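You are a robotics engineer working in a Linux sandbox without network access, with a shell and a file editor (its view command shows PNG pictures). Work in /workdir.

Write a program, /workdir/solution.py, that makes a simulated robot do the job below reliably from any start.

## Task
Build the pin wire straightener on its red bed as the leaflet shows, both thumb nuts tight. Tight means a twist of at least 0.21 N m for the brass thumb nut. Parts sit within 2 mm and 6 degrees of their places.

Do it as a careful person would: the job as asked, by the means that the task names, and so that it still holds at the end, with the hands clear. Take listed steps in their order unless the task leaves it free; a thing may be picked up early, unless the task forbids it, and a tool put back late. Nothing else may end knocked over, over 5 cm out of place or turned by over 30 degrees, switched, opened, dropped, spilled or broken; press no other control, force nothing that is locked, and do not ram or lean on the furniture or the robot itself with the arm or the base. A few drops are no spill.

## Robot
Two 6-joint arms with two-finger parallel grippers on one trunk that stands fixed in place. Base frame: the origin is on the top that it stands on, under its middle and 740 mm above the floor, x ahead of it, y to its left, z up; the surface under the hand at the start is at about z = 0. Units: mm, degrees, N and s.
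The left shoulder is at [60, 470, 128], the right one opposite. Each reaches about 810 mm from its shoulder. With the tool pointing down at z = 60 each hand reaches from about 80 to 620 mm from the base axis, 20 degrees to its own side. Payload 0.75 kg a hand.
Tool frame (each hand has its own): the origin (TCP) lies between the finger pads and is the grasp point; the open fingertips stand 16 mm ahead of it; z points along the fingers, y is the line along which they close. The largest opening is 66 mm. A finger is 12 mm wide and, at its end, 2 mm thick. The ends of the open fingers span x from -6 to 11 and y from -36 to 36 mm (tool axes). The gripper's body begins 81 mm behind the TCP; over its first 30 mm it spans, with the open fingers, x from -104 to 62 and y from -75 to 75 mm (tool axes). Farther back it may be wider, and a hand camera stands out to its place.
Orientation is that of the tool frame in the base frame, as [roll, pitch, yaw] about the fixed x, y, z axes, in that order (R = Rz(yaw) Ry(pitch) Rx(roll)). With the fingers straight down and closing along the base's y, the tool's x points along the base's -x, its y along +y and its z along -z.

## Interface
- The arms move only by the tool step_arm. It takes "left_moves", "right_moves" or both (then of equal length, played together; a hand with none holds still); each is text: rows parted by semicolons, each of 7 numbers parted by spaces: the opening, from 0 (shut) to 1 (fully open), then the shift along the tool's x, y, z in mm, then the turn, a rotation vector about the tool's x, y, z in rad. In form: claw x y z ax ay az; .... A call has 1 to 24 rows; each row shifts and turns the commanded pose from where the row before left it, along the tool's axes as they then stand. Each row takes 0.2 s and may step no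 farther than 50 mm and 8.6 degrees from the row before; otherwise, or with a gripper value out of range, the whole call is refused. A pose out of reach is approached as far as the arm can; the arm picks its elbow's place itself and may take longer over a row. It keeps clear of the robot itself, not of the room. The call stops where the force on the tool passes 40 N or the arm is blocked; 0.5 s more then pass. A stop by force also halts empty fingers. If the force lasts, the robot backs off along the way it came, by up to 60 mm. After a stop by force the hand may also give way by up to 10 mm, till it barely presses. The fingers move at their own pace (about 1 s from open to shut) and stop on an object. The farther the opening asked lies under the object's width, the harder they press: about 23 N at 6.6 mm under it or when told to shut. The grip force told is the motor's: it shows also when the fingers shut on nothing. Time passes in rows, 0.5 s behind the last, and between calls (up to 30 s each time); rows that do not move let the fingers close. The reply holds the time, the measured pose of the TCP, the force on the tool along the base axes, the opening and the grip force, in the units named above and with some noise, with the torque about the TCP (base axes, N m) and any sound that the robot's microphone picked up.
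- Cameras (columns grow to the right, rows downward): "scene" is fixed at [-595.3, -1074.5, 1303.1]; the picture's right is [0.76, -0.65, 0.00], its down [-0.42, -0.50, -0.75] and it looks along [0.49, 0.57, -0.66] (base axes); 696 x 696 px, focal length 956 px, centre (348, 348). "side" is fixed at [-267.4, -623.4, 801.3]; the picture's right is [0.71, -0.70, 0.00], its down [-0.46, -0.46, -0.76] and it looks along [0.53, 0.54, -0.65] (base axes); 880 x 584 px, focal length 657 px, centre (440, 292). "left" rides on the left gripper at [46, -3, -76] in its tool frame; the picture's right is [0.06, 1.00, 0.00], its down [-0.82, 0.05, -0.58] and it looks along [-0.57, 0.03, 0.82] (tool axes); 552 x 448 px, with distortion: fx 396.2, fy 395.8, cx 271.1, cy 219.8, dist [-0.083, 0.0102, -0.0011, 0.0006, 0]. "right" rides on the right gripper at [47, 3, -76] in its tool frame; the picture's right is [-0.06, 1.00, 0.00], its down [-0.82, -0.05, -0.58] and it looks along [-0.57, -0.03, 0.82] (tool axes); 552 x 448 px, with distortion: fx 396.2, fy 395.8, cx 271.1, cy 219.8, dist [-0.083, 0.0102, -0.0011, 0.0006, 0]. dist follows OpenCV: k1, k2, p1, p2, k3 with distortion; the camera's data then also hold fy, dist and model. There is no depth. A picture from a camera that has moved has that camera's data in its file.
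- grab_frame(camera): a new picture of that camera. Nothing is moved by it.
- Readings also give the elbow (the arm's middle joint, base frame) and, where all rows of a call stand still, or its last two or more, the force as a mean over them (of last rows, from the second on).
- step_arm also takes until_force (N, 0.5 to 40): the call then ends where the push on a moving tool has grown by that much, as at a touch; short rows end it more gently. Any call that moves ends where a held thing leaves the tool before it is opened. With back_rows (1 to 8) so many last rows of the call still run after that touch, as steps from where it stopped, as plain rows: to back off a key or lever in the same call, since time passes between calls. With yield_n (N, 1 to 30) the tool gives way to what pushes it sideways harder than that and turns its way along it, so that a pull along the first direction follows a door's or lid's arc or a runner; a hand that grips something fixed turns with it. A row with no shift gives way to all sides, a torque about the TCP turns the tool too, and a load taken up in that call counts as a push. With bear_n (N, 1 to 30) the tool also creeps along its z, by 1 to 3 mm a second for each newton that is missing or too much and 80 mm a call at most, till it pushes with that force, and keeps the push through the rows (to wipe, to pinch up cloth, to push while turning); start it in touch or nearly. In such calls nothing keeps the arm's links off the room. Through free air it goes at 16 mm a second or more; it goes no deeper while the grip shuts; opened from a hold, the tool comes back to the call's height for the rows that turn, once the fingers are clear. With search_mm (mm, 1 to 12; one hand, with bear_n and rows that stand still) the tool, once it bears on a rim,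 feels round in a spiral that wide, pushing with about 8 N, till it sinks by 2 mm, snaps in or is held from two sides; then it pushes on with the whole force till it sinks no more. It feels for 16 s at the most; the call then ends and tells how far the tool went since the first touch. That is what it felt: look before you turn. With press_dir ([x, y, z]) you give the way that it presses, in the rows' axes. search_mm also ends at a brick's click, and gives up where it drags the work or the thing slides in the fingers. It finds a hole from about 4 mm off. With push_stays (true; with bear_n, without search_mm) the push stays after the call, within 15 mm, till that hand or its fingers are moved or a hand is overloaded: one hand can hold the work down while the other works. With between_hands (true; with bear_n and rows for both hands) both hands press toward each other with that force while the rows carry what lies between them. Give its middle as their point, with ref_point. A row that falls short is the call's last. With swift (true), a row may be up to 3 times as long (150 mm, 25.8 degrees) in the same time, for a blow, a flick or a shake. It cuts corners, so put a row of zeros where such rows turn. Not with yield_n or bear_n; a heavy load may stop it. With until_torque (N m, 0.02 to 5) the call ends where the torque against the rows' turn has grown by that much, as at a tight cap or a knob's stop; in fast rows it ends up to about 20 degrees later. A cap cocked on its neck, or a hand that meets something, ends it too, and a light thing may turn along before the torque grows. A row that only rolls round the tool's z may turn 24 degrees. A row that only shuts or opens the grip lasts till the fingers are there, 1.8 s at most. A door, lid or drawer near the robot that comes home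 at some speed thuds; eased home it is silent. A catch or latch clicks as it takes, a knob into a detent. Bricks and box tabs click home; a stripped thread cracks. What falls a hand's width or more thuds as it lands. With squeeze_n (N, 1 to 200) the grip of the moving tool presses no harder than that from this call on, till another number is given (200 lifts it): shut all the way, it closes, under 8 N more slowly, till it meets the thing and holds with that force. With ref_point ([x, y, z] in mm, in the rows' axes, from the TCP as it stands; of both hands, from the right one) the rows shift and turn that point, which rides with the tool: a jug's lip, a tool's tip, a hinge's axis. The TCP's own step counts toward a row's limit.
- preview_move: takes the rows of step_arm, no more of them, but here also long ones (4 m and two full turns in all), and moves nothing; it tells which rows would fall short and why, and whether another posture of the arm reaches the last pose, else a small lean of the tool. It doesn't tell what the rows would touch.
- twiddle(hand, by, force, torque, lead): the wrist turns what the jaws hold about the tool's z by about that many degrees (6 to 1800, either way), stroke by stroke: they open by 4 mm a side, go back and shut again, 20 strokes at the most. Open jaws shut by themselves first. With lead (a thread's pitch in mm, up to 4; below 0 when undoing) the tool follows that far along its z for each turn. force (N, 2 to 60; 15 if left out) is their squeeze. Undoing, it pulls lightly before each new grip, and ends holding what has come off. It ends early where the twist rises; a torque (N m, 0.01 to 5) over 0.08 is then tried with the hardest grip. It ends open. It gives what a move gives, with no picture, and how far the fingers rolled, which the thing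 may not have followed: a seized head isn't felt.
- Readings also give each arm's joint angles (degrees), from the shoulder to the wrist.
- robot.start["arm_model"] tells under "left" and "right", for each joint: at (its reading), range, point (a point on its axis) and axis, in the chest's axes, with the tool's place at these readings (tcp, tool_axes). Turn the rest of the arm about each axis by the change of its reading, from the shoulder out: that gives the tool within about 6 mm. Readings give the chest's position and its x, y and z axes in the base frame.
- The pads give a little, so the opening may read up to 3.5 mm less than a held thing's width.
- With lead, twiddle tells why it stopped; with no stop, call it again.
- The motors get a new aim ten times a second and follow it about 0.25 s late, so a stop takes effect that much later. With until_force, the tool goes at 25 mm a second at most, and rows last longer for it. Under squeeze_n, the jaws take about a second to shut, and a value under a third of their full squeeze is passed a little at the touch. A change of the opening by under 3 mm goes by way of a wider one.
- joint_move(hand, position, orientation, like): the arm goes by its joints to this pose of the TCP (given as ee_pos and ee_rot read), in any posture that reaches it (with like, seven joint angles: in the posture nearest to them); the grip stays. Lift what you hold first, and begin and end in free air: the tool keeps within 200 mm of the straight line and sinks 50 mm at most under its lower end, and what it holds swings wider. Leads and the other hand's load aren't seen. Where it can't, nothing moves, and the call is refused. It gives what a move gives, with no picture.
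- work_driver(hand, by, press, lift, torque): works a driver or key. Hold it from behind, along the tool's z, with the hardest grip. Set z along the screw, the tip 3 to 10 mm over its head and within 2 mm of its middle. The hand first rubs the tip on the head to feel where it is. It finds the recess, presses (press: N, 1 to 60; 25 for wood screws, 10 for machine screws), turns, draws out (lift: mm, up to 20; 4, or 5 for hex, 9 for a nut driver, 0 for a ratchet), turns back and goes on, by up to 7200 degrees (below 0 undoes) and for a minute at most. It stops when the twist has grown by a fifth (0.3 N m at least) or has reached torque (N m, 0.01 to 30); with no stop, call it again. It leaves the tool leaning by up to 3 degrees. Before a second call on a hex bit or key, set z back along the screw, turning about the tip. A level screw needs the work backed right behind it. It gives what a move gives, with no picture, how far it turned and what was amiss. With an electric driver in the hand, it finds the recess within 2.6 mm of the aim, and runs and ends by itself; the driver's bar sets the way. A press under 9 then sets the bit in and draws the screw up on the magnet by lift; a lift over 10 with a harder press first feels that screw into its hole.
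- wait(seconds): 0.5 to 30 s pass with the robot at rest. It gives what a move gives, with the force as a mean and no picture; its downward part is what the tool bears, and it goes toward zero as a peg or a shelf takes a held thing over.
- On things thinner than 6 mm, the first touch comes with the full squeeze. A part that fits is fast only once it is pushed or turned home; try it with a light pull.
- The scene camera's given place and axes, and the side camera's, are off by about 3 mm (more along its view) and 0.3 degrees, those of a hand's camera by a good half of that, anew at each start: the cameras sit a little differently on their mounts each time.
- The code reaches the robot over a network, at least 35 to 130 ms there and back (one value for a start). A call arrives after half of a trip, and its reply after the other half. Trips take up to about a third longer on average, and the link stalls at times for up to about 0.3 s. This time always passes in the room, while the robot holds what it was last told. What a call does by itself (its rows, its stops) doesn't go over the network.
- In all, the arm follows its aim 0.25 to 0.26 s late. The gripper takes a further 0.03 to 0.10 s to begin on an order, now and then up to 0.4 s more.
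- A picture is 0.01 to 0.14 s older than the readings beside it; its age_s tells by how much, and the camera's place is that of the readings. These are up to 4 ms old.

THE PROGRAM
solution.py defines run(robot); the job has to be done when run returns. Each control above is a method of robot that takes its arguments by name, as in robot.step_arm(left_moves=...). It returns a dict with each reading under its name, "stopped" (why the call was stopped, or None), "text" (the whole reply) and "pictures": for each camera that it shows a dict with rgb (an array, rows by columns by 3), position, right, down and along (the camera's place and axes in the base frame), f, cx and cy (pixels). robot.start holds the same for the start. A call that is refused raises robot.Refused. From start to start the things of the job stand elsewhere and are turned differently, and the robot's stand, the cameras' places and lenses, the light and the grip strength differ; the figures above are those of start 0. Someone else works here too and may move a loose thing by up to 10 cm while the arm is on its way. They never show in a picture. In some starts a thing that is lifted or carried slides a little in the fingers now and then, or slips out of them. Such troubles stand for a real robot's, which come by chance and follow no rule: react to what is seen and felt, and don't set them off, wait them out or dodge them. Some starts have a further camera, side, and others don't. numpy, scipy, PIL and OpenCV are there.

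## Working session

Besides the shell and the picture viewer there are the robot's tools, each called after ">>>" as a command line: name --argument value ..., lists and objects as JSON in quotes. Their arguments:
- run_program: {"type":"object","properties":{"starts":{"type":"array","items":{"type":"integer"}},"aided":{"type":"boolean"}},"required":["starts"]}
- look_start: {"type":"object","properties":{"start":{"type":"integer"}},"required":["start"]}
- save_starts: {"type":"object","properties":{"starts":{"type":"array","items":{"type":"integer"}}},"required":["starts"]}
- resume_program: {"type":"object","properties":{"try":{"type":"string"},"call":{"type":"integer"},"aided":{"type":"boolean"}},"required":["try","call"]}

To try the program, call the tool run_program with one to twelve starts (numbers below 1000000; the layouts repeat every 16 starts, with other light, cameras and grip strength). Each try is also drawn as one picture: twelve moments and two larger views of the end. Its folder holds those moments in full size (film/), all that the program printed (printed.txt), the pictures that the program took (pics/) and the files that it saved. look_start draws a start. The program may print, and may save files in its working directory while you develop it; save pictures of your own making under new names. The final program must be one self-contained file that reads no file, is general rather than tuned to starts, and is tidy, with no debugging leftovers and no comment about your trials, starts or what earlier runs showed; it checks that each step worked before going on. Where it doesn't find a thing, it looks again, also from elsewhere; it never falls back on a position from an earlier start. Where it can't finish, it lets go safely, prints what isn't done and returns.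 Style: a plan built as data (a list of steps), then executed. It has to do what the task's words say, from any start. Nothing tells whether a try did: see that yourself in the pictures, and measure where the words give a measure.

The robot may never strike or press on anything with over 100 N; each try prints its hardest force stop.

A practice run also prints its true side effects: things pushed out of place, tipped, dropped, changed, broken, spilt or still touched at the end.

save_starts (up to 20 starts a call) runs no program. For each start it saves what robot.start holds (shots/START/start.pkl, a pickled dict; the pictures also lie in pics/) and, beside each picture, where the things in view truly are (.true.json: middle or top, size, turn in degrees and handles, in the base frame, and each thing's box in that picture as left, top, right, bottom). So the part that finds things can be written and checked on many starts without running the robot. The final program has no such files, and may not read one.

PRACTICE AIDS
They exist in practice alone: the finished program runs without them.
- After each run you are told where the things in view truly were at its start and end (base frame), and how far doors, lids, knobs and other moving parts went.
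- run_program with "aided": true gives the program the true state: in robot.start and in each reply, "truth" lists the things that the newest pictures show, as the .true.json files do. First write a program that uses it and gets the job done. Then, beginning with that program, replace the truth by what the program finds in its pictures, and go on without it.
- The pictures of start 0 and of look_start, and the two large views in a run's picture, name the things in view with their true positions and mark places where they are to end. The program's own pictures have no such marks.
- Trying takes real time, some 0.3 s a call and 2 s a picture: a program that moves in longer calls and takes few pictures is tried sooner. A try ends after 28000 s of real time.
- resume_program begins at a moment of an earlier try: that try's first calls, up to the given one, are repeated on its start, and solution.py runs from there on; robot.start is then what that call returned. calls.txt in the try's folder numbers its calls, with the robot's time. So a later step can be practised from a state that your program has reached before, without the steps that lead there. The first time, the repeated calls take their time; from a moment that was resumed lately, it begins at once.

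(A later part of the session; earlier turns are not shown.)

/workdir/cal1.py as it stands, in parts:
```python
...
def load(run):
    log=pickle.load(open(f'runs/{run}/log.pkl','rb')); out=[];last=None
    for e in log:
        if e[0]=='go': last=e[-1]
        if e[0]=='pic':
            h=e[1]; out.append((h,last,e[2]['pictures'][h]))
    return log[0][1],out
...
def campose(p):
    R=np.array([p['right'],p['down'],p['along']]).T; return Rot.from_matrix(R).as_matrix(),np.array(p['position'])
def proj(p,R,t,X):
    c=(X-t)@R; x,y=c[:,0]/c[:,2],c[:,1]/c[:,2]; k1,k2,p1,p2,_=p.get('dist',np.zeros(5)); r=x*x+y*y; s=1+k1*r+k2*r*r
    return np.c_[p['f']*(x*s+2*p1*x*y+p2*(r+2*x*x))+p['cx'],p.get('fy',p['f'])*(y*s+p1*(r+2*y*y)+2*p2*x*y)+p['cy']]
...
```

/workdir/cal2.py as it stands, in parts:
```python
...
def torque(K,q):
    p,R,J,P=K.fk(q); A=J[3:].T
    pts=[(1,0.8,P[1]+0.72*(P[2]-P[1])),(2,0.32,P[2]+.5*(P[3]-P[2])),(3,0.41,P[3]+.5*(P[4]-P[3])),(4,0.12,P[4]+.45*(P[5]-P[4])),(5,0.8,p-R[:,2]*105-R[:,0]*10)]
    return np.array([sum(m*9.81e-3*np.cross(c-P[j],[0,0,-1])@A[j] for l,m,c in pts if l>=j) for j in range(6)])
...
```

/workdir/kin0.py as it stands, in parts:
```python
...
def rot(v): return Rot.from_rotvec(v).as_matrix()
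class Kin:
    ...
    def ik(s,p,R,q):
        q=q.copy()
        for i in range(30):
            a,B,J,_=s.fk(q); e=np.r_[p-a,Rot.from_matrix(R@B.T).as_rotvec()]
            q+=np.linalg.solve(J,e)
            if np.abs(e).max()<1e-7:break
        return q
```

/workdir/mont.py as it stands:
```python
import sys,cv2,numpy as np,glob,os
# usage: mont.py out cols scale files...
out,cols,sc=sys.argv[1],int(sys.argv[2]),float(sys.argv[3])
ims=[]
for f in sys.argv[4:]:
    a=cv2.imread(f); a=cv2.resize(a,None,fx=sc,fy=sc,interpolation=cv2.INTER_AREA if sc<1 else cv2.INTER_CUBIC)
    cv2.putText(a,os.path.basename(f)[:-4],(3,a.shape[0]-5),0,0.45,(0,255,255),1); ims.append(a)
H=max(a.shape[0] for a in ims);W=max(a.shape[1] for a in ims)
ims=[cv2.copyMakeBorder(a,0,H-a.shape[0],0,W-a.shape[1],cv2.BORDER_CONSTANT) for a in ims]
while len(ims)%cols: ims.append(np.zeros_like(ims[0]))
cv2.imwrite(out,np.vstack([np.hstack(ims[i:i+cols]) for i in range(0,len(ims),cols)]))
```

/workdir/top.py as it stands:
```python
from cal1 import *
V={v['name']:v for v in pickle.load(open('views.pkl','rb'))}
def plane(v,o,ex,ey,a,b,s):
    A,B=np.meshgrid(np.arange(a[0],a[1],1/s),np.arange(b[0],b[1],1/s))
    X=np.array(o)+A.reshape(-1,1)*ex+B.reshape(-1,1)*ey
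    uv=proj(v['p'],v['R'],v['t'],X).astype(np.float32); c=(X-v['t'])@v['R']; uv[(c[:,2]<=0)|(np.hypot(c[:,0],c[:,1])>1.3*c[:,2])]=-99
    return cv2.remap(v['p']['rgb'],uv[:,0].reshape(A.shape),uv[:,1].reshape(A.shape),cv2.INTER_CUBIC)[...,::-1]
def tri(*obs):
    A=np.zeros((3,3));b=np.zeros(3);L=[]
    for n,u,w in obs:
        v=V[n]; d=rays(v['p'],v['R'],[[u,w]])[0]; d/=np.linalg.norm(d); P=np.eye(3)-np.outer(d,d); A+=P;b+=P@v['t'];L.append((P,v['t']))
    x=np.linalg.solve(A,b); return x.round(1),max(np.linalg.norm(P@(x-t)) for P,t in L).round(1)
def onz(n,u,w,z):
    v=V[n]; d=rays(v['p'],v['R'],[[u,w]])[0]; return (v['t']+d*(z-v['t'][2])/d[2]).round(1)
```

View /workdir/v/m.png

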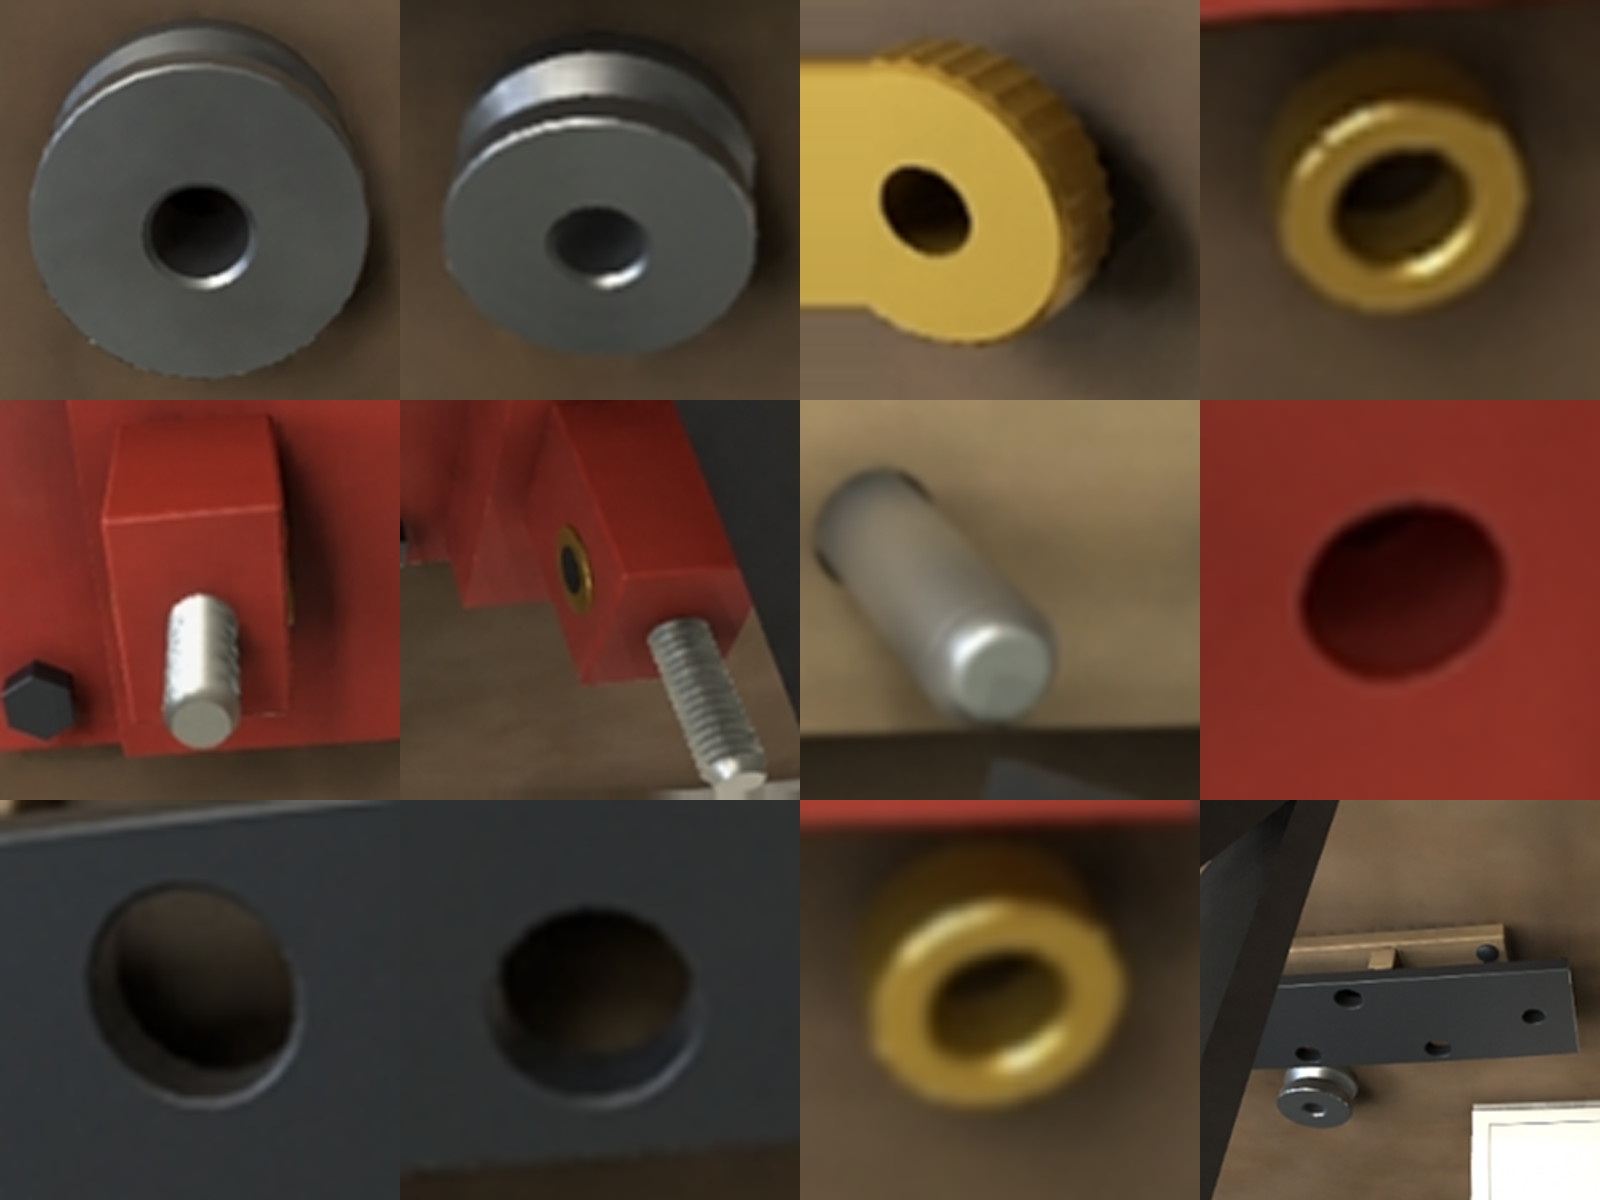

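```bash
cd /workdir
cat > ed.py <<'EOF'
from top import *
def prepimg(v):
    if 'img' not in v: v['img']=cv2.GaussianBlur(v['p']['rgb'].astype(np.float32),(0,0),0.6)
    return v['img']
def edges(v,X,T,W):
    uv=proj(v['p'],v['R'],v['t'],X); d=proj(v['p'],v['R'],v['t'],X+.05*T)-uv; d/=np.linalg.norm(d,axis=1)[:,None]; n=np.c_[d[:,1],-d[:,0]]
    s=np.arange(-W-1,W+1.01,.5); P=(uv[:,None]+s[None,:,None]*n[:,None]).astype(np.float32)
    pr=cv2.remap(prepimg(v),P[...,0],P[...,1],cv2.INTER_LINEAR)
    g=np.linalg.norm(pr[:,2:]-pr[:,:-2],axis=2); s=s[1:-1]; k=g[:,1:-1].argmax(1)+1; i=np.arange(len(k))
    a,b,c=g[i,k-1],g[i,k],g[i,k+1]; ok=(b>=a)&(b>=c)&(b>4)&(P.min((1,2))>1)&(P[...,0].max(1)<550)&(P[...,1].max(1)<446)
    off=s[k]+.25*(a-c)/np.minimum(a-2*b+c,-1e-6)
    return uv+off[:,None]*n,n,ok
A=np.linspace(0,2*np.pi,48,endpoint=False); CC=np.c_[np.cos(A),np.sin(A),0*A]; TT=np.c_[-np.sin(A),np.cos(A),0*A]
def circle(v,c,r,Ws=(5,3,2)):
    x=np.array([c[0],c[1],r],float)
    for W in Ws:
        e,n,ok=edges(v,np.r_[x[:2],c[2]]+x[2]*CC,TT,W)
        if ok.sum()<40: return None
        f=lambda x:((proj(v['p'],v['R'],v['t'],np.r_[x[:2],c[2]]+x[2]*CC)-e)*n).sum(1)[ok]
        s=least_squares(f,x,loss='cauchy',f_scale=.4); x=s.x
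    if (np.abs(s.fun)<.6).sum()<38: return None
    return x,proj(v['p'],v['R'],v['t'],np.r_[x[:2],c[2]][None])[0]
EOF
cat > cal4.py <<'EOF'
from ed import *
import json
out=[]
for name,v in V.items():
    st=int(name.split('start')[1].split(':')[0]); bx=280 if st==0 else 330
    T=json.load(open(f'shots/{st}/pics/000_scene.true.json'))['things']
    L=[(f'hole{i}',m,5.3) for i,m in enumerate([[17.5,-56,20],[17.5,0,20],[17.5,56,20],[-17.5,-28,20],[-17.5,28,20]])]
    L+=[(f'ph{i}',[71.5+m[0],-288.6+m[1],24],m[2]) for i,m in enumerate([[17.5,-56,5.7],[17.5,0,5.7],[17.5,56,5.7],[-17.5,-28,5.7],[-17.5,28,5.7],[0,98,4.8],[0,-98,4.8]])]
    L+=[('stud0',[0,98,66],3),('stud1',[0,-98,66],3)]
    for i,t in enumerate(T):
        c=np.array(t['centre'])-[bx,8,0]
        if 'roller'==t['name'][-6:]: L.append((f'roller{i}',[*c[:2],18],17.6))
        if 'spacer' in t['name']: L.append((f'spacer{i}',[*c[:2],9],9.2))
        if 'axle' in t['name']: L.append((f'axle{i}',[*c[:2],60],4))
    for k,c,r in L:
        c=np.array(c,float); cc=(c-v['t'])@v['R']; d=c-v['t']
        if cc[2]<50 or np.hypot(*cc[:2])>cc[2] or r*396/cc[2]<6 or -d[2]<.5*np.linalg.norm(d): continue
        f=circle(v,c,r,(7,4,2))
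        if f and abs(f[0][2]-r)<.9: out.append((name,k,*f,np.linalg.norm(d)))
pickle.dump(out,open('lm.pkl','wb'))
for st in '049':
  for k in sorted({o[1] for o in out}):
    a=np.array([o[2] for o in out if o[1]==k and f'start{st}' in o[0]])
    if len(a)>2: print(st,k,len(a),np.median(a,0),a.std(0))
EOF
time python3 cal4.py
```

```text
0 hole0 65 [ 17.85 -55.85   5.09] [0.34 0.69 0.17]
0 hole1 69 [17.76  0.17  5.1 ] [0.34 0.58 0.15]
0 hole2 58 [17.66 56.24  5.09] [0.33 0.48 0.15]
0 hole3 65 [-17.25 -27.87   5.11] [0.29 0.51 0.15]
0 hole4 64 [-17.35  28.13   5.08] [0.32 0.51 0.18]
0 ph2 6 [  87.07 -234.34    4.94] [0.68 0.92 0.21]
0 ph4 6 [  52.46 -262.23    4.95] [0.81 0.99 0.28]
0 ph5 8 [  70.06 -191.78    4.25] [0.57 0.95 0.25]
0 roller11 4 [ -61.79 -357.48   18.13] [0.34 1.72 0.03]
0 roller14 4 [-169.82  -26.35   17.84] [0.88 0.85 0.09]
0 roller2 13 [ -94.38 -167.24   17.83] [0.52 0.7  0.09]
0 roller5 10 [ 141.03 -308.73   18.23] [0.46 1.76 0.19]
0 spacer13 8 [64.5  50.48  9.54] [0.58 0.38 0.11]
0 stud1 4 [  1.59 -97.98   3.04] [1.2  0.95 0.06]
4 hole0 61 [ 17.73 -55.82   4.89] [0.65 0.76 0.16]
4 hole1 61 [17.78  0.2   4.89] [0.49 0.65 0.14]
4 hole2 47 [17.78 56.21  4.88] [0.51 0.5  0.12]
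4 hole3 66 [-17.08 -27.82   4.91] [0.49 0.77 0.12]
4 hole4 57 [-17.08  28.34   4.91] [0.48 0.51 0.11]
4 ph5 8 [  69.89 -191.37    4.08] [0.27 0.34 0.05]
4 roller11 21 [-81.3   15.67  18.15] [0.57 0.73 0.19]
4 roller14 16 [ -15.91 -182.47   17.81] [1.3  1.43 0.25]
4 roller5 6 [ -91.24 -208.52   17.77] [0.72 1.04 0.19]
4 spacer1 3 [-67.78 125.36   9.63] [0.14 0.21 0.04]
9 hole0 61 [ 17.83 -55.81   5.  ] [0.57 0.63 0.14]
9 hole1 65 [17.79  0.09  5.01] [0.55 0.75 0.11]
9 hole2 54 [17.69 55.98  5.  ] [0.55 0.6  0.08]
9 hole3 68 [-17.26 -27.88   5.01] [0.52 0.67 0.1 ]
9 hole4 64 [-17.33  27.99   5.01] [0.53 0.68 0.08]
9 ph5 3 [  70.32 -192.16    4.  ] [0.85 0.44 0.17]
9 roller11 19 [ -41.97 -160.37   17.91] [0.38 0.33 0.17]
9 roller14 46 [-65.87  11.    17.86] [0.59 0.82 0.13]
9 roller8 4 [-132.96 -170.02   17.63] [0.35 0.48 0.04]
9 spacer1 5 [ 81.7  -41.86   9.52] [0.86 0.79 0.05]
9 spacer7 14 [85.74 56.26  9.57] [0.37 0.31 0.07]
real	0m45.793s
user	0m44.814s
sys	0m1.140s
```

```bash
cd /workdir; cat > cal5.py <<'EOF'
from cal2 import *
import json
from scipy.sparse import lil_matrix
LM=pickle.load(open('lm.pkl','rb'))
def fkv(K,Q,dpt=None):
    n=len(Q);R=np.tile(np.eye(3),(n,1,1));t=np.zeros((n,3))
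    for i in range(6):
        Ri=Rot.from_rotvec(np.outer(Q[:,i]-K.q0[i],K.ax[i])).as_matrix(); t=t+np.einsum('nij,nj->ni',R,K.pt[i]-Ri@K.pt[i]); R=R@Ri
    return R@K.p+t,R@K.R
def data(stn,h):
    st=pickle.load(open(f'shots/{stn}/start.pkl','rb')); K=Kin(st,h); rows=[]
    Q=Rot.from_euler('xyz',st[h+'_ee_rot'],degrees=True).as_matrix(); R0,t0=campose(st['pictures'][h]); Rc,tc=Q.T@R0,Q.T@(t0-st[h+'_ee_pos'])
    for rn in [f'003_start{stn}']+(['002_start0'] if stn==0 else []):
        for i,(hh,r,p) in enumerate(load(rn)[1]):
            if hh!=h: continue
            R,t=campose(p); Rm=R@Rc.T; q=K.ik(t-Rm@tc,Rm,np.radians(r[h+'_joint angles'])[[0,1,3,4,5,6]]); tau=torque(K,q)
            for o in LM:
                if o[0]==f'{rn}:{i}{h[0]}' and not o[1].startswith(('stud','ph','axle')): rows.append((q,tau,o[1],o[3],i))
    return dict(K=K,Rc=Rc,tc=tc,p=st['pictures'][h],q=np.array([r[0] for r in rows]),tau=np.array([r[1] for r in rows]),k=[r[2] for r in rows],uv=np.array([r[3] for r in rows]),T=json.load(open(f'shots/{stn}/pics/000_scene.true.json'))['things'],im=np.array([r[4] for r in rows]))
S={(s,h):data(s,h) for s in(0,4,9) for h in('left','right')}
HM=np.array([[17.5,-56,0],[17.5,0,0],[17.5,56,0],[-17.5,-28,0],[-17.5,28,0]])
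def solve(sig,verbose=True):
  for s in(0,4,9):
    names=sorted({k for h in('left','right') for k in S[s,h]['k'] if 'hole' not in k}); T=S[s,'left']['T']; bx=280 if s==0 else 330
    sg=np.r_[[3]*6,[1.5]*3,[.15]*3,[sig.get('flex',1e-4)]*6,[sig.get('bt',1e-4)]*3,[sig.get('br',1e-4)]*3,[sig.get('f',1e-6)],[sig.get('gain',1e-6)]*6]; n=len(sg)
    def res(x,show=False):
        P={f'hole{i}':rot([0,0,np.radians(x[3])])@HM[i]+[bx+x[0],10+x[1],20+x[2]] for i in range(5)}; r=[]
        for i,k in enumerate(names):
            t=T[int(k[6:])]; P[k]=np.array([*(t['centre'][:2]+.3*x[4+2*n+2*i:6+2*n+2*i]),t['foot_top_z'][1]])
        for j,h in enumerate(('left','right')):
            d=S[s,h]; y=x[4+j*n:4+(j+1)*n]*sg
            p,R=fkv(d['K'],d['q']+np.radians(y[:6]+y[12:18]*d['tau'])+y[25:31]*(d['q']-d['q'].mean(0))); B=rot(np.radians(y[21:24])); o=d['K'].pt[1]
            p=(p-o)@B.T+o+y[18:21]; R=B@R
            c=np.einsum('ni,nij->nj',np.array([P[k] for k in d['k']])-p-R@(d['tc']+y[6:9]),R@d['Rc']@rot(np.radians(y[9:12]))); c[:,2]/=1+y[24]
            e=proj(d['p'],np.eye(3),np.zeros(3),c)-d['uv']; r.append(e.ravel()/.2)
            if show:
                hm=np.array(['hole' in k for k in d['k']])
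                print(' ',h[0],'med',np.median(np.abs(e[hm])).round(3),np.median(np.abs(e[~hm])).round(3),y[np.r_[0:12,[i for i in range(12,n) if sg[i]>1e-3]].astype(int)])
        return np.concatenate(r+[x[4:]])
    f=least_squares(res,np.zeros(4+2*n+2*len(names)),loss='soft_l1'); print(s,'bed',f.x[:4],'cost',f.cost.round()); res(f.x,True)
if __name__=='__main__':
  for sig in({},{'flex':.3},{'bt':3,'br':1},{'f':.01},{'gain':.02}):
    print(sig); solve(sig)
EOF
time python3 cal5.py
```

```text
{}
0 bed [-1.    3.06  0.43  0.43] cost 535.0
  l med 0.192 0.147 [ 0.48  0.23 -0.61 -2.41  1.73 -2.45 -0.27 -0.93  0.26  0.06 -0.03 -0.  ]
  r med 0.169 0.252 [ 0.85 -0.5   0.95 -0.62 -2.82  1.87 -2.07  0.1   3.18 -0.11 -0.01 -0.01]
4 bed [ 6.13 -2.93  0.02 -0.38] cost 450.0
  l med 0.154 0.182 [-0.4  -0.13  0.01  2.17 -2.55  0.39  1.35  0.42 -2.88  0.06  0.   -0.01]
  r med 0.145 0.117 [ 0.03  0.31 -0.04 -1.41 -0.94  2.01  0.5   0.84 -0.1   0.1   0.08  0.05]
9 bed [5.16 3.32 0.68 0.54] cost 698.0
  l med 0.172 0.157 [-1.22 -0.21 -0.18  1.35  1.06  1.07  0.25  0.62 -0.76 -0.14 -0.06 -0.05]
  r med 0.213 0.245 [-1.42 -0.42 -0.37  4.79 -0.76 -3.    1.09 -0.56 -1.4   0.1   0.11  0.07]
{'flex': 0.3}
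0 bed [-0.06  2.81  0.24  0.42] cost 436.0
  l med 0.165 0.115 [ 0.38  0.62 -0.98 -2.39  1.89 -2.55  0.17 -1.11  1.23 -0.08  0.02  0.03 -0.   -0.03  0.01  0.1   0.24 -0.15]
  r med 0.129 0.097 [ 0.76 -0.22  0.67 -0.62 -2.77  1.84 -1.97 -0.05  2.38 -0.1  -0.    0.   -0.   -0.01  0.03 -0.23 -0.05  0.06]
4 bed [ 5.62 -2.61  0.06 -0.34] cost 416.0
  l med 0.156 0.166 [-0.39 -0.14 -0.29  2.18 -2.54  0.41  1.5   0.45 -3.34  0.05 -0.02 -0.02  0.    0.    0.1  -0.11 -0.4   0.01]
  r med 0.136 0.147 [ 0.08  0.26  0.1  -1.4  -1.    2.03  0.31  0.91 -0.43  0.16  0.07  0.04  0.    0.01 -0.02 -0.09 -0.   -0.07]
9 bed [2.88 2.67 0.7  0.53] cost 541.0
  l med 0.136 0.151 [-0.99 -0.55  0.28  1.37  0.99  1.24  0.19  0.47 -0.39 -0.12 -0.07 -0.06 -0.    0.02 -0.05  0.13 -0.11 -0.  ]
  r med 0.196 0.227 [-1.24 -0.94 -0.08  4.79 -0.88 -2.84  0.96 -0.7  -2.29  0.14  0.17  0.09  0.    0.04  0.05  0.07 -0.51  0.04]
{'bt': 3, 'br': 1}
0 bed [ 0.16 -0.23  0.47 -0.02] cost 268.0
  l med 0.134 0.103 [ 0.65 -0.13 -0.65 -2.42  1.91 -2.61  0.15 -1.19  0.25 -0.05  0.05  0.05  3.73 -3.05 -0.52  0.21  0.31 -0.07]
  r med 0.114 0.113 [ 0.17 -0.07  0.91 -0.65 -2.81  1.83 -2.08 -0.12  2.63 -0.06  0.01  0.01 -4.74  0.05  1.83  0.07 -0.27  0.02]
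4 bed [0.23 0.1  0.39 0.03] cost 292.0
  l med 0.159 0.159 [-0.71 -0.3   0.07  2.18 -2.62  0.41  1.35  0.25 -2.34  0.05  0.01  0.   -9.2   1.24  1.23  0.22 -0.02  0.08]
  r med 0.133 0.124 [ 0.39  0.74 -0.06 -1.39 -1.02  2.04  0.12  0.99 -0.35  0.2   0.06  0.03 -3.25  0.63 -1.16  0.32 -0.52  0.04]
9 bed [0.11 0.02 0.43 0.05] cost 243.0
  l med 0.111 0.126 [-0.37 -0.63 -0.1   1.38  0.99  1.27  0.21  0.36  0.14 -0.14 -0.06 -0.05  2.16  1.05  1.56  0.25  0.5   0.04]
  r med 0.119 0.132 [-1.41 -0.64 -0.33  4.76 -0.85 -2.86  0.84 -0.55 -1.28  0.13  0.11  0.07 -5.58 -3.56  0.54  0.11  0.69 -0.14]
{'f': 0.01}
0 bed [-1.    3.06  0.42  0.43] cost 532.0
  l med 0.198 0.167 [ 0.48  0.23 -0.61 -2.42  1.73 -2.45 -0.39 -0.92  0.49  0.05 -0.03 -0.   -0.  ]
  r med 0.177 0.285 [ 0.85 -0.5   0.94 -0.62 -2.82  1.86 -1.84  0.08  2.54 -0.07 -0.   -0.    0.  ]
4 bed [ 6.13 -2.92  0.02 -0.38] cost 449.0
  l med 0.156 0.188 [-0.4  -0.13  0.01  2.17 -2.55  0.39  1.33  0.42 -2.86  0.06  0.   -0.   -0.  ]
  r med 0.145 0.11 [ 0.03  0.32 -0.04 -1.41 -0.94  2.01  0.68  0.84 -0.53  0.13  0.08  0.05  0.  ]
9 bed [5.16 3.33 0.66 0.54] cost 696.0
  l med 0.168 0.153 [-1.22 -0.2  -0.18  1.35  1.06  1.07  0.11  0.62 -0.44 -0.16 -0.05 -0.05 -0.  ]
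  r med 0.212 0.232 [-1.42 -0.41 -0.37  4.79 -0.76 -3.    1.25 -0.55 -1.83  0.13  0.11  0.07  0.  ]
{'gain': 0.02}
0 bed [0.35 2.01 0.46 0.39] cost 405.0
  l med 0.188 0.122 [ 0.39  0.64 -1.18 -2.42  1.92 -2.55 -0.16 -1.11 -0.17  0.03  0.02  0.03 -0.   -0.    0.    0.    0.   -0.  ]
  r med 0.129 0.115 [ 0.69 -0.41  0.94 -0.65 -2.8   1.84 -2.22 -0.02  2.13 -0.06 -0.    0.    0.    0.    0.    0.    0.   -0.  ]
4 bed [ 5.14 -0.97 -0.02 -0.26] cost 396.0
  l med 0.159 0.18 [-0.41 -0.55  0.5   2.19 -2.55  0.43  1.94  0.37 -1.65 -0.11 -0.01 -0.01  0.01 -0.   -0.   -0.   -0.    0.  ]
  r med 0.136 0.123 [ 0.2   0.48 -0.19 -1.41 -1.03  2.07  0.07  1.11 -0.6   0.21  0.04  0.02 -0.   -0.   -0.    0.   -0.   -0.  ]
9 bed [1.58 0.78 0.71 0.43] cost 419.0
  l med 0.124 0.112 [-0.78 -0.37 -0.06  1.38  0.96  1.31  0.06  0.44 -0.04 -0.1  -0.08 -0.06  0.    0.    0.   -0.    0.   -0.  ]
  r med 0.172 0.158 [-1.21 -1.25  0.62  4.79 -0.84 -2.78  1.64 -0.75 -0.29 -0.04  0.19  0.1   0.01  0.01 -0.   -0.    0.    0.  ]
real	1m54.941s
user	2m42.560s
sys	0m0.445s
```

```bash
cd /workdir; cat > cal6.py <<'EOF'
from cal2 import *
for run in('003_start0','003_start4','003_start9'):
    st,D=load(run)
    for h in('left','right'):
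        A=[];b=[];Rs=[]
        for hh,r,p in D:
            if hh!=h: continue
            Q=Rot.from_euler('xyz',r[h+'_ee_rot'],degrees=True).as_matrix(); R,t=campose(p); Rs.append(Q.T@R)
            A.append(np.c_[Q,np.eye(3)]); b.append(t-r[h+'_ee_pos'])
        A=np.vstack(A);b=np.concatenate(b); x=np.linalg.lstsq(A,b,rcond=None)[0]; x2=np.linalg.lstsq(A[:,:3],b,rcond=None)[0]
        m=Rot.from_matrix(Rs).mean(); e=np.degrees((m.inv()*Rot.from_matrix(Rs)).as_rotvec())
        print(run,h,x,(A@x-b).reshape(-1,3).std(0),'|',x2,(A[:,:3]@x2-b).reshape(-1,3).std(0),m.as_euler('xyz',degrees=True),e.std(0))
for i in range(0,16,2):
    st=pickle.load(open(f'shots/{i}/start.pkl','rb'))
    o=[]
    for h in('left','right'):
        Q=Rot.from_euler('xyz',st[h+'_ee_rot'],degrees=True).as_matrix(); R,t=campose(st['pictures'][h]); K=Kin(st,h)
        o+=[Q.T@(t-st[h+'_ee_pos']),K.p-st[h+'_ee_pos'],st[h+'_grip_width']]
    print(i,*o)
EOF
python3 cal6.py; cat > cal7.py <<'EOF'
from cal5 import *
solve({'bt':4,'br':.5,'flex':.3})
EOF
python3 cal7.py
```

```text
003_start0 left [ 46.37  -2.74 -76.1   -0.13   0.27  -0.63] [0.14 0.15 0.14] | [ 46.68  -2.73 -75.52] [0.2  0.19 0.15] [-35.1   -0.    86.48] [0.04 0.03 0.03]
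003_start0 right [ 46.46   2.77 -75.89  -0.08   0.5    0.65] [0.16 0.14 0.13] | [ 46.11   3.14 -76.48] [0.27 0.18 0.15] [-35.07   0.02  93.35] [0.03 0.03 0.03]
003_start4 left [ 46.44  -2.8  -76.13   0.15   0.26  -0.73] [0.19 0.13 0.14] | [ 46.63  -2.56 -75.44] [0.27 0.16 0.14] [-35.1   -0.06  86.51] [0.06 0.03 0.03]
003_start4 right [ 46.45   2.85 -76.1    0.48   0.38   0.56] [0.16 0.17 0.16] | [ 45.82   2.79 -76.52] [0.26 0.25 0.19] [-35.02  -0.02  93.38] [0.03 0.05 0.04]
003_start9 left [ 46.4   -2.84 -75.93   0.38   0.04  -0.68] [0.12 0.17 0.16] | [ 46.33  -2.58 -75.25] [0.14 0.27 0.17] [-35.16   0.09  86.56] [0.05 0.04 0.05]
003_start9 right [ 46.47   2.78 -76.18   0.72  -0.21   0.57] [0.13 0.15 0.14] | [ 46.13   2.17 -76.65] [0.2  0.36 0.15] [-35.19  -0.06  93.39] [0.05 0.06 0.05]
0 [ 46.69  -2.44 -75.44] [-0.4  0.  -0.1] 65.4 [ 46.72   3.21 -76.34] [-0.3  0.  -0.2] 66.0
2 [ 46.89  -2.85 -75.43] [-0.2  0.   0. ] 65.9 [ 47.2    2.83 -76.77] [0.  0.1 0. ] 66.3
4 [ 46.39  -2.72 -75.54] [0.  0.  0.2] 65.9 [ 46.06   3.06 -76.56] [0. 0. 0.] 66.0
6 [ 46.95  -2.82 -75.52] [0.1 0.1 0.2] 65.8 [ 46.89   2.57 -76.66] [0.4 0.  0.1] 65.9
8 [ 46.95  -2.8  -75.42] [0.  0.1 0.2] 66.0 [ 46.99   3.46 -76.7 ] [0.4 0.3 0.1] 66.0
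10 [ 46.52  -2.77 -75.61] [-0.2 -0.1  0.2] 65.9 [ 46.29   3.19 -76.87] [-0.3  0.1  0.2] 66.1
12 [ 46.48  -3.04 -75.36] [ 0.1 -0.1  0.1] 66.1 [ 47.06   2.36 -76.44] [ 0.   0.  -0.1] 66.0
14 [ 46.57  -3.12 -75.16] [-0.1  0.  -0.1] 66.0 [ 46.73   2.32 -76.81] [-0.1  0.1  0.2] 66.1
0 bed [ 0.17 -0.19  0.43 -0.03] cost 260.0
  l med 0.132 0.088 [ 0.69 -0.12 -0.92 -2.43  1.91 -2.63  0.08 -1.2   0.32 -0.03  0.05  0.05 -0.    0.    0.07  0.05 -0.02 -0.11  3.71 -3.06 -0.56  0.14  0.31 -0.02]
  r med 0.116 0.101 [ 0.17 -0.07  0.73 -0.64 -2.8   1.83 -2.02 -0.12  2.49 -0.07  0.01  0.01 -0.    0.    0.05 -0.02 -0.08  0.01 -4.73  0.19  1.51  0.1  -0.28  0.  ]
4 bed [0.24 0.11 0.37 0.03] cost 272.0
  l med 0.141 0.174 [-0.77 -0.04 -0.52  2.2  -2.55  0.4   1.57  0.27 -3.    0.02  0.   -0.    0.   -0.02  0.1  -0.24 -0.26  0.04 -9.24  1.65  0.69  0.24  0.02  0.02]
  r med 0.134 0.132 [ 0.43  0.65  0.01 -1.39 -1.05  2.05  0.04  1.06 -0.26  0.21  0.04  0.02  0.    0.   -0.02 -0.02  0.07 -0.1  -3.26  0.53 -0.92  0.26 -0.49  0.01]
9 bed [0.12 0.04 0.41 0.04] cost 224.0
  l med 0.114 0.119 [-0.4  -0.6   0.05  1.38  0.98  1.27  0.2   0.36  0.04 -0.14 -0.06 -0.05 -0.   -0.   -0.04  0.   -0.01 -0.01  2.18  1.03  1.54  0.23  0.49  0.01]
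  r med 0.103 0.112 [-1.53 -0.48 -0.52  4.77 -0.76 -2.86  0.98 -0.68 -2.24  0.11  0.14  0.08 -0.   -0.01  0.03 -0.13 -0.26  0.01 -5.67 -3.29 -0.5   0.14  0.63 -0.04]
```

```bash
cd /workdir; cat > cal8.py <<'EOF'
from cal5 import *
V=[]
for s in(0,4,9):
  for h in('left','right'):
    d=S[s,h]; bx=280 if s==0 else 330; T=d['T']; sg=np.r_[[3]*6,[1.5]*3,[.15]*3,[5]*3,[.5]*3]
    m=np.array(['hole' in k for k in d['k']])
    P=np.array([HM[int(k[4])]+[bx,10,20] if 'hole' in k else [*T[int(k[6:])]['centre'][:2],T[int(k[6:])]['foot_top_z'][1]-.4] for k in d['k']])
    def cam(y,q):
        p,R=fkv(d['K'],q+np.radians(y[:6])); B=rot(np.radians(y[15:18])); o=d['K'].pt[1]; p=(p-o)@B.T+o+y[12:15]; R=B@R
        return R@d['Rc']@rot(np.radians(y[9:12])),p+R@(d['tc']+y[6:9])
    def res(x):
        R,t=cam(x*sg,d['q']); e=proj(d['p'],np.eye(3),np.zeros(3),np.einsum('ni,nij->nj',P-t,R))-d['uv']
        return np.r_[(e/np.where(m,.2,.6)[:,None]).ravel(),x]
    f=least_squares(res,np.zeros(18),loss='soft_l1'); y=f.x*sg; print(s,h,y,np.sqrt(np.diag(np.linalg.inv(f.jac.T@f.jac)))[6:9]*1.5)
    for rn in [f'003_start{s}']+(['002_start0'] if s==0 else []):
        for i,(hh,r,p) in enumerate(load(rn)[1]):
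            if hh!=h: continue
            R,t=campose(p); Rm=R@d['Rc'].T; q=d['K'].ik(t-Rm@d['tc'],Rm,np.radians(r[h+'_joint angles'])[[0,1,3,4,5,6]]); R,t=cam(y,q[None])
            V.append(dict(name=f'{rn}:{i}{h[0]}',p=p,R=R[0],t=t[0]-[bx,10,0],mount=(d['Rc']@rot(np.radians(y[9:12])),d['tc']+y[6:9])))
pickle.dump(V,open('views.pkl','wb'))
EOF
python3 cal8.py; python3 -c "
from ed import *
n=['002_start0:%d%s'%(i,'l' if i<6 else 'r') for i in range(12)]
R0,R1,R2,R3,R4,R5=n[6:]
for v in(R0,R1):
  for m in[[17.5,-56,5.7],[17.5,0,5.7],[17.5,56,5.7],[-17.5,-28,5.7],[-17.5,28,5.7],[0,97,4.5],[0,-97,4.5]]:
    f=circle(V[v],[70+m[0],-290+m[1],24],m[2],(4,2))
    if f: print('plate hole',f[0]-[70,-290,0])
for u,w in((55,67),(492,30)): print('plate',onz(R0,u,w,24))
print('axle',[onz(n[0],u,w,60) for u,w in((62,74),(161,68),(261,67),(359,65),(455,64))])
print('rack hole',tri((n[0],260,48),(n[1],817-552,86)), 'corner',tri((n[0],457,86),(n[1],1073-552,128)),tri((n[0],476,5),(n[1],1104-552,24)))
print('leaf',onz(R0,357,214,0),onz(R1,933-552,256,0),onz(R2,1318-1104,383,0),onz(n[0],133,248,0),onz(R0,337,362,0),onz(n[0],167,390,0))
# side elevations
a=[plane(V[R3],[0,-108,0],np.array([1,0,0]),np.array([0,0,-1]),(-50,50),(-80,0),6),plane(V[R5],[0,0,0],np.array([0,-1,0]),np.array([0,0,-1]),(50,150),(-80,0),6),plane(V[R3],[0,0,0],np.array([0,-1,0]),np.array([0,0,-1]),(50,150),(-80,0),6)]
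b=[plane(V[R5],[0,0,47],np.array([0,-1,0]),np.array([-1,0,0]),(50,150),(-40,40),6),plane(V[R3],[0,0,47],np.array([0,-1,0]),np.array([-1,0,0]),(50,150),(-40,40),6),plane(V[R5],[0,0,20],np.array([0,-1,0]),np.array([-1,0,0]),(50,150),(-40,40),6)]
im=np.vstack([np.hstack(a),np.hstack(b)]).copy()
for x in range(0,1800,60): im[::3,x]=(255,255,0)
for y in range(0,960,60): im[y,::3]=(255,255,0)
cv2.imwrite('v/m.png',im)
"

```

```text
0 left [ 0.7  -0.15 -0.64 -2.42  1.91 -2.61  0.18 -1.22  0.3  -0.05  0.05  0.05  3.57 -2.74 -1.39  0.18  0.31 -0.02] [0.09 0.16 0.14]
0 right [ 0.2  -0.22  0.93 -0.64 -2.79  1.83 -1.99 -0.15  2.73 -0.08  0.01  0.01 -4.75  0.38  1.6  -0.08 -0.24  0.01] [0.12 0.15 0.15]
4 left [-0.75 -0.44  0.08  2.17 -2.6   0.4   1.41  0.27 -2.15  0.03  0.01 -0.   -9.13  1.1   1.22  0.33  0.1   0.02] [0.13 0.16 0.19]
4 right [ 0.39  0.7  -0.03 -1.39 -1.03  2.04  0.13  0.97 -0.22  0.2   0.06  0.04 -3.79  0.75 -1.43  0.3  -0.53  0.01] [0.13 0.17 0.19]
9 left [-0.34 -0.59 -0.1   1.38  0.99  1.28  0.18  0.38  0.28 -0.14 -0.06 -0.05  2.48  1.34  0.76  0.19  0.47  0.01] [0.11 0.16 0.16]
9 right [-1.55 -0.59 -0.34  4.76 -0.85 -2.86  0.79 -0.59 -1.33  0.14  0.12  0.07 -5.93 -3.47  0.3   0.15  0.74 -0.04] [0.14 0.18 0.17]
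plate hole [ 17.55 -56.27   5.59]
plate hole [17.61 -0.16  5.61]
plate hole [17.63 55.96  5.55]
plate hole [-17.71 -28.15   5.81]
plate hole [-17.34  27.74   5.6 ]
plate hole [ 0.11 98.04  4.63]
plate hole [ -0.07 -98.21   4.7 ]
plate hole [17.37  0.09  5.63]
plate hole [-17.77 -27.92   5.8 ]
plate [  43.3 -402.6   24. ]
plate [  43.  -176.7   24. ]
axle [array([ 49.4, 196.4,  60. ]), array([ 48.9, 238.6,  60. ]), array([ 49.8, 280.2,  60. ]), array([ 49.6, 321.5,  60. ]), array([ 49.3, 363.5,  60. ])]
rack hole (array([ 48.6, 280.3,  29.4]), np.float64(0.1)) corner (array([ 71.5, 388.5,  18.8]), np.float64(0.2)) (array([ 31.1, 391.8,  12.6]), np.float64(0.2))
leaf [ 172.6 -234.7    0. ] [ 173.2 -234.8    0. ] [ 174.  -236.8    0. ] [193.5 181.9   0. ] [ 367.1 -244.2   -0. ] [387.6 173.8   0. ]
```

View /workdir/v/m.png

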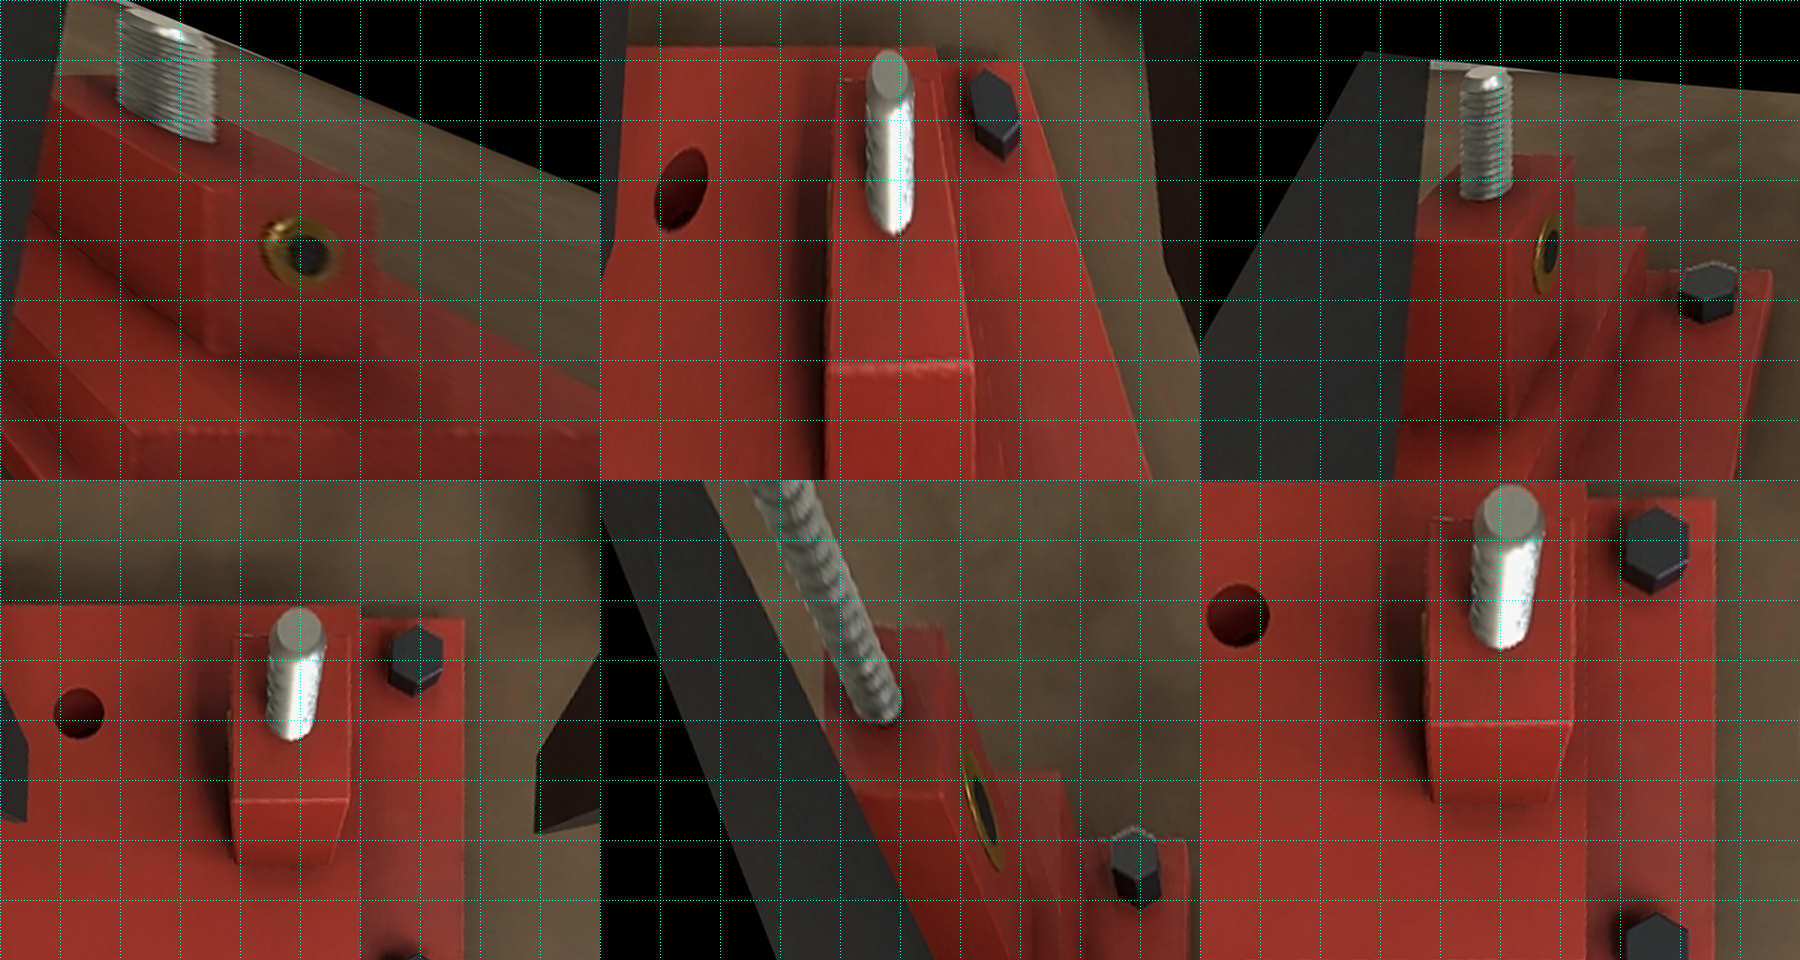

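```bash
cd /workdir
python3 -c "
from top import *
im=[]
for n in('003_start0:40r','003_start0:10l','003_start9:10l'):
    v=V[n]; R,t=v['mount']; w=dict(p=v['p'],R=R,t=t); row=[]
    for s in(-1,1):
        a=plane(w,[0,s*33,0],np.array([0,0,1]),np.array([-1,0,0]),(-50,25),(-25,25),8); a=(255*(a/255.)**.5).astype(np.uint8)
        a[::40,::3]=(0,255,255); a[::3,::40]=(0,255,255); a[200,:]=a[:,400]=(0,0,255); row.append(a)
    im.append(np.hstack(row))
cv2.imwrite('v/m.png',np.vstack(im))
im=[]
for s,c,h in((14,'scene','left'),(2,'scene','left'),(12,'scene','right'),(7,'scene','right'),(8,'scene','left'),(1,'side','right')):
    st=pickle.load(open(f'shots/{s}/start.pkl','rb')); p=st['pictures'][c]; R,t=campose(p); Q=Rot.from_euler('xyz',st[h+'_ee_rot'],degrees=True).as_matrix(); o=np.array(st[h+'_ee_pos'])
    c0=proj(p,R,t,(o+Q@[-10,0,-100])[None])[0]; k=4*500/(p['f']/np.linalg.norm(o-t))/1400*1; k=500/(330*p['f']/np.linalg.norm(o-t))
    a=cv2.warpAffine(p['rgb'][...,::-1],np.array([[k,0,250-k*c0[0]],[0,k,250-k*c0[1]]]),(500,500),flags=cv2.INTER_CUBIC); a=(255*(a/255.)**.5).astype(np.uint8)
    for lo,hi,col in(([-32,-75,-111],[32,75,-81],(0,255,0)),([-104,-25,-135],[-32,25,-81],(0,255,255)),([-25,-40,-225],[25,40,-111],(255,255,0))):
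        C=np.array([[(lo,hi)[i>>j&1][j] for j in range(3)] for i in range(8)]); u=((proj(p,R,t,o+C@Q.T)-c0)*k+250).round().astype(int)
        for i in range(8):
            for j in range(3):
                if not i>>j&1: cv2.line(a,tuple(map(int,u[i])),tuple(map(int,u[i|1<<j])),col,1)
    im.append(a)
cv2.imwrite('v/m2.png',np.vstack([np.hstack(im[:3]),np.hstack(im[3:])]))
"
```

```text
(no output)
```

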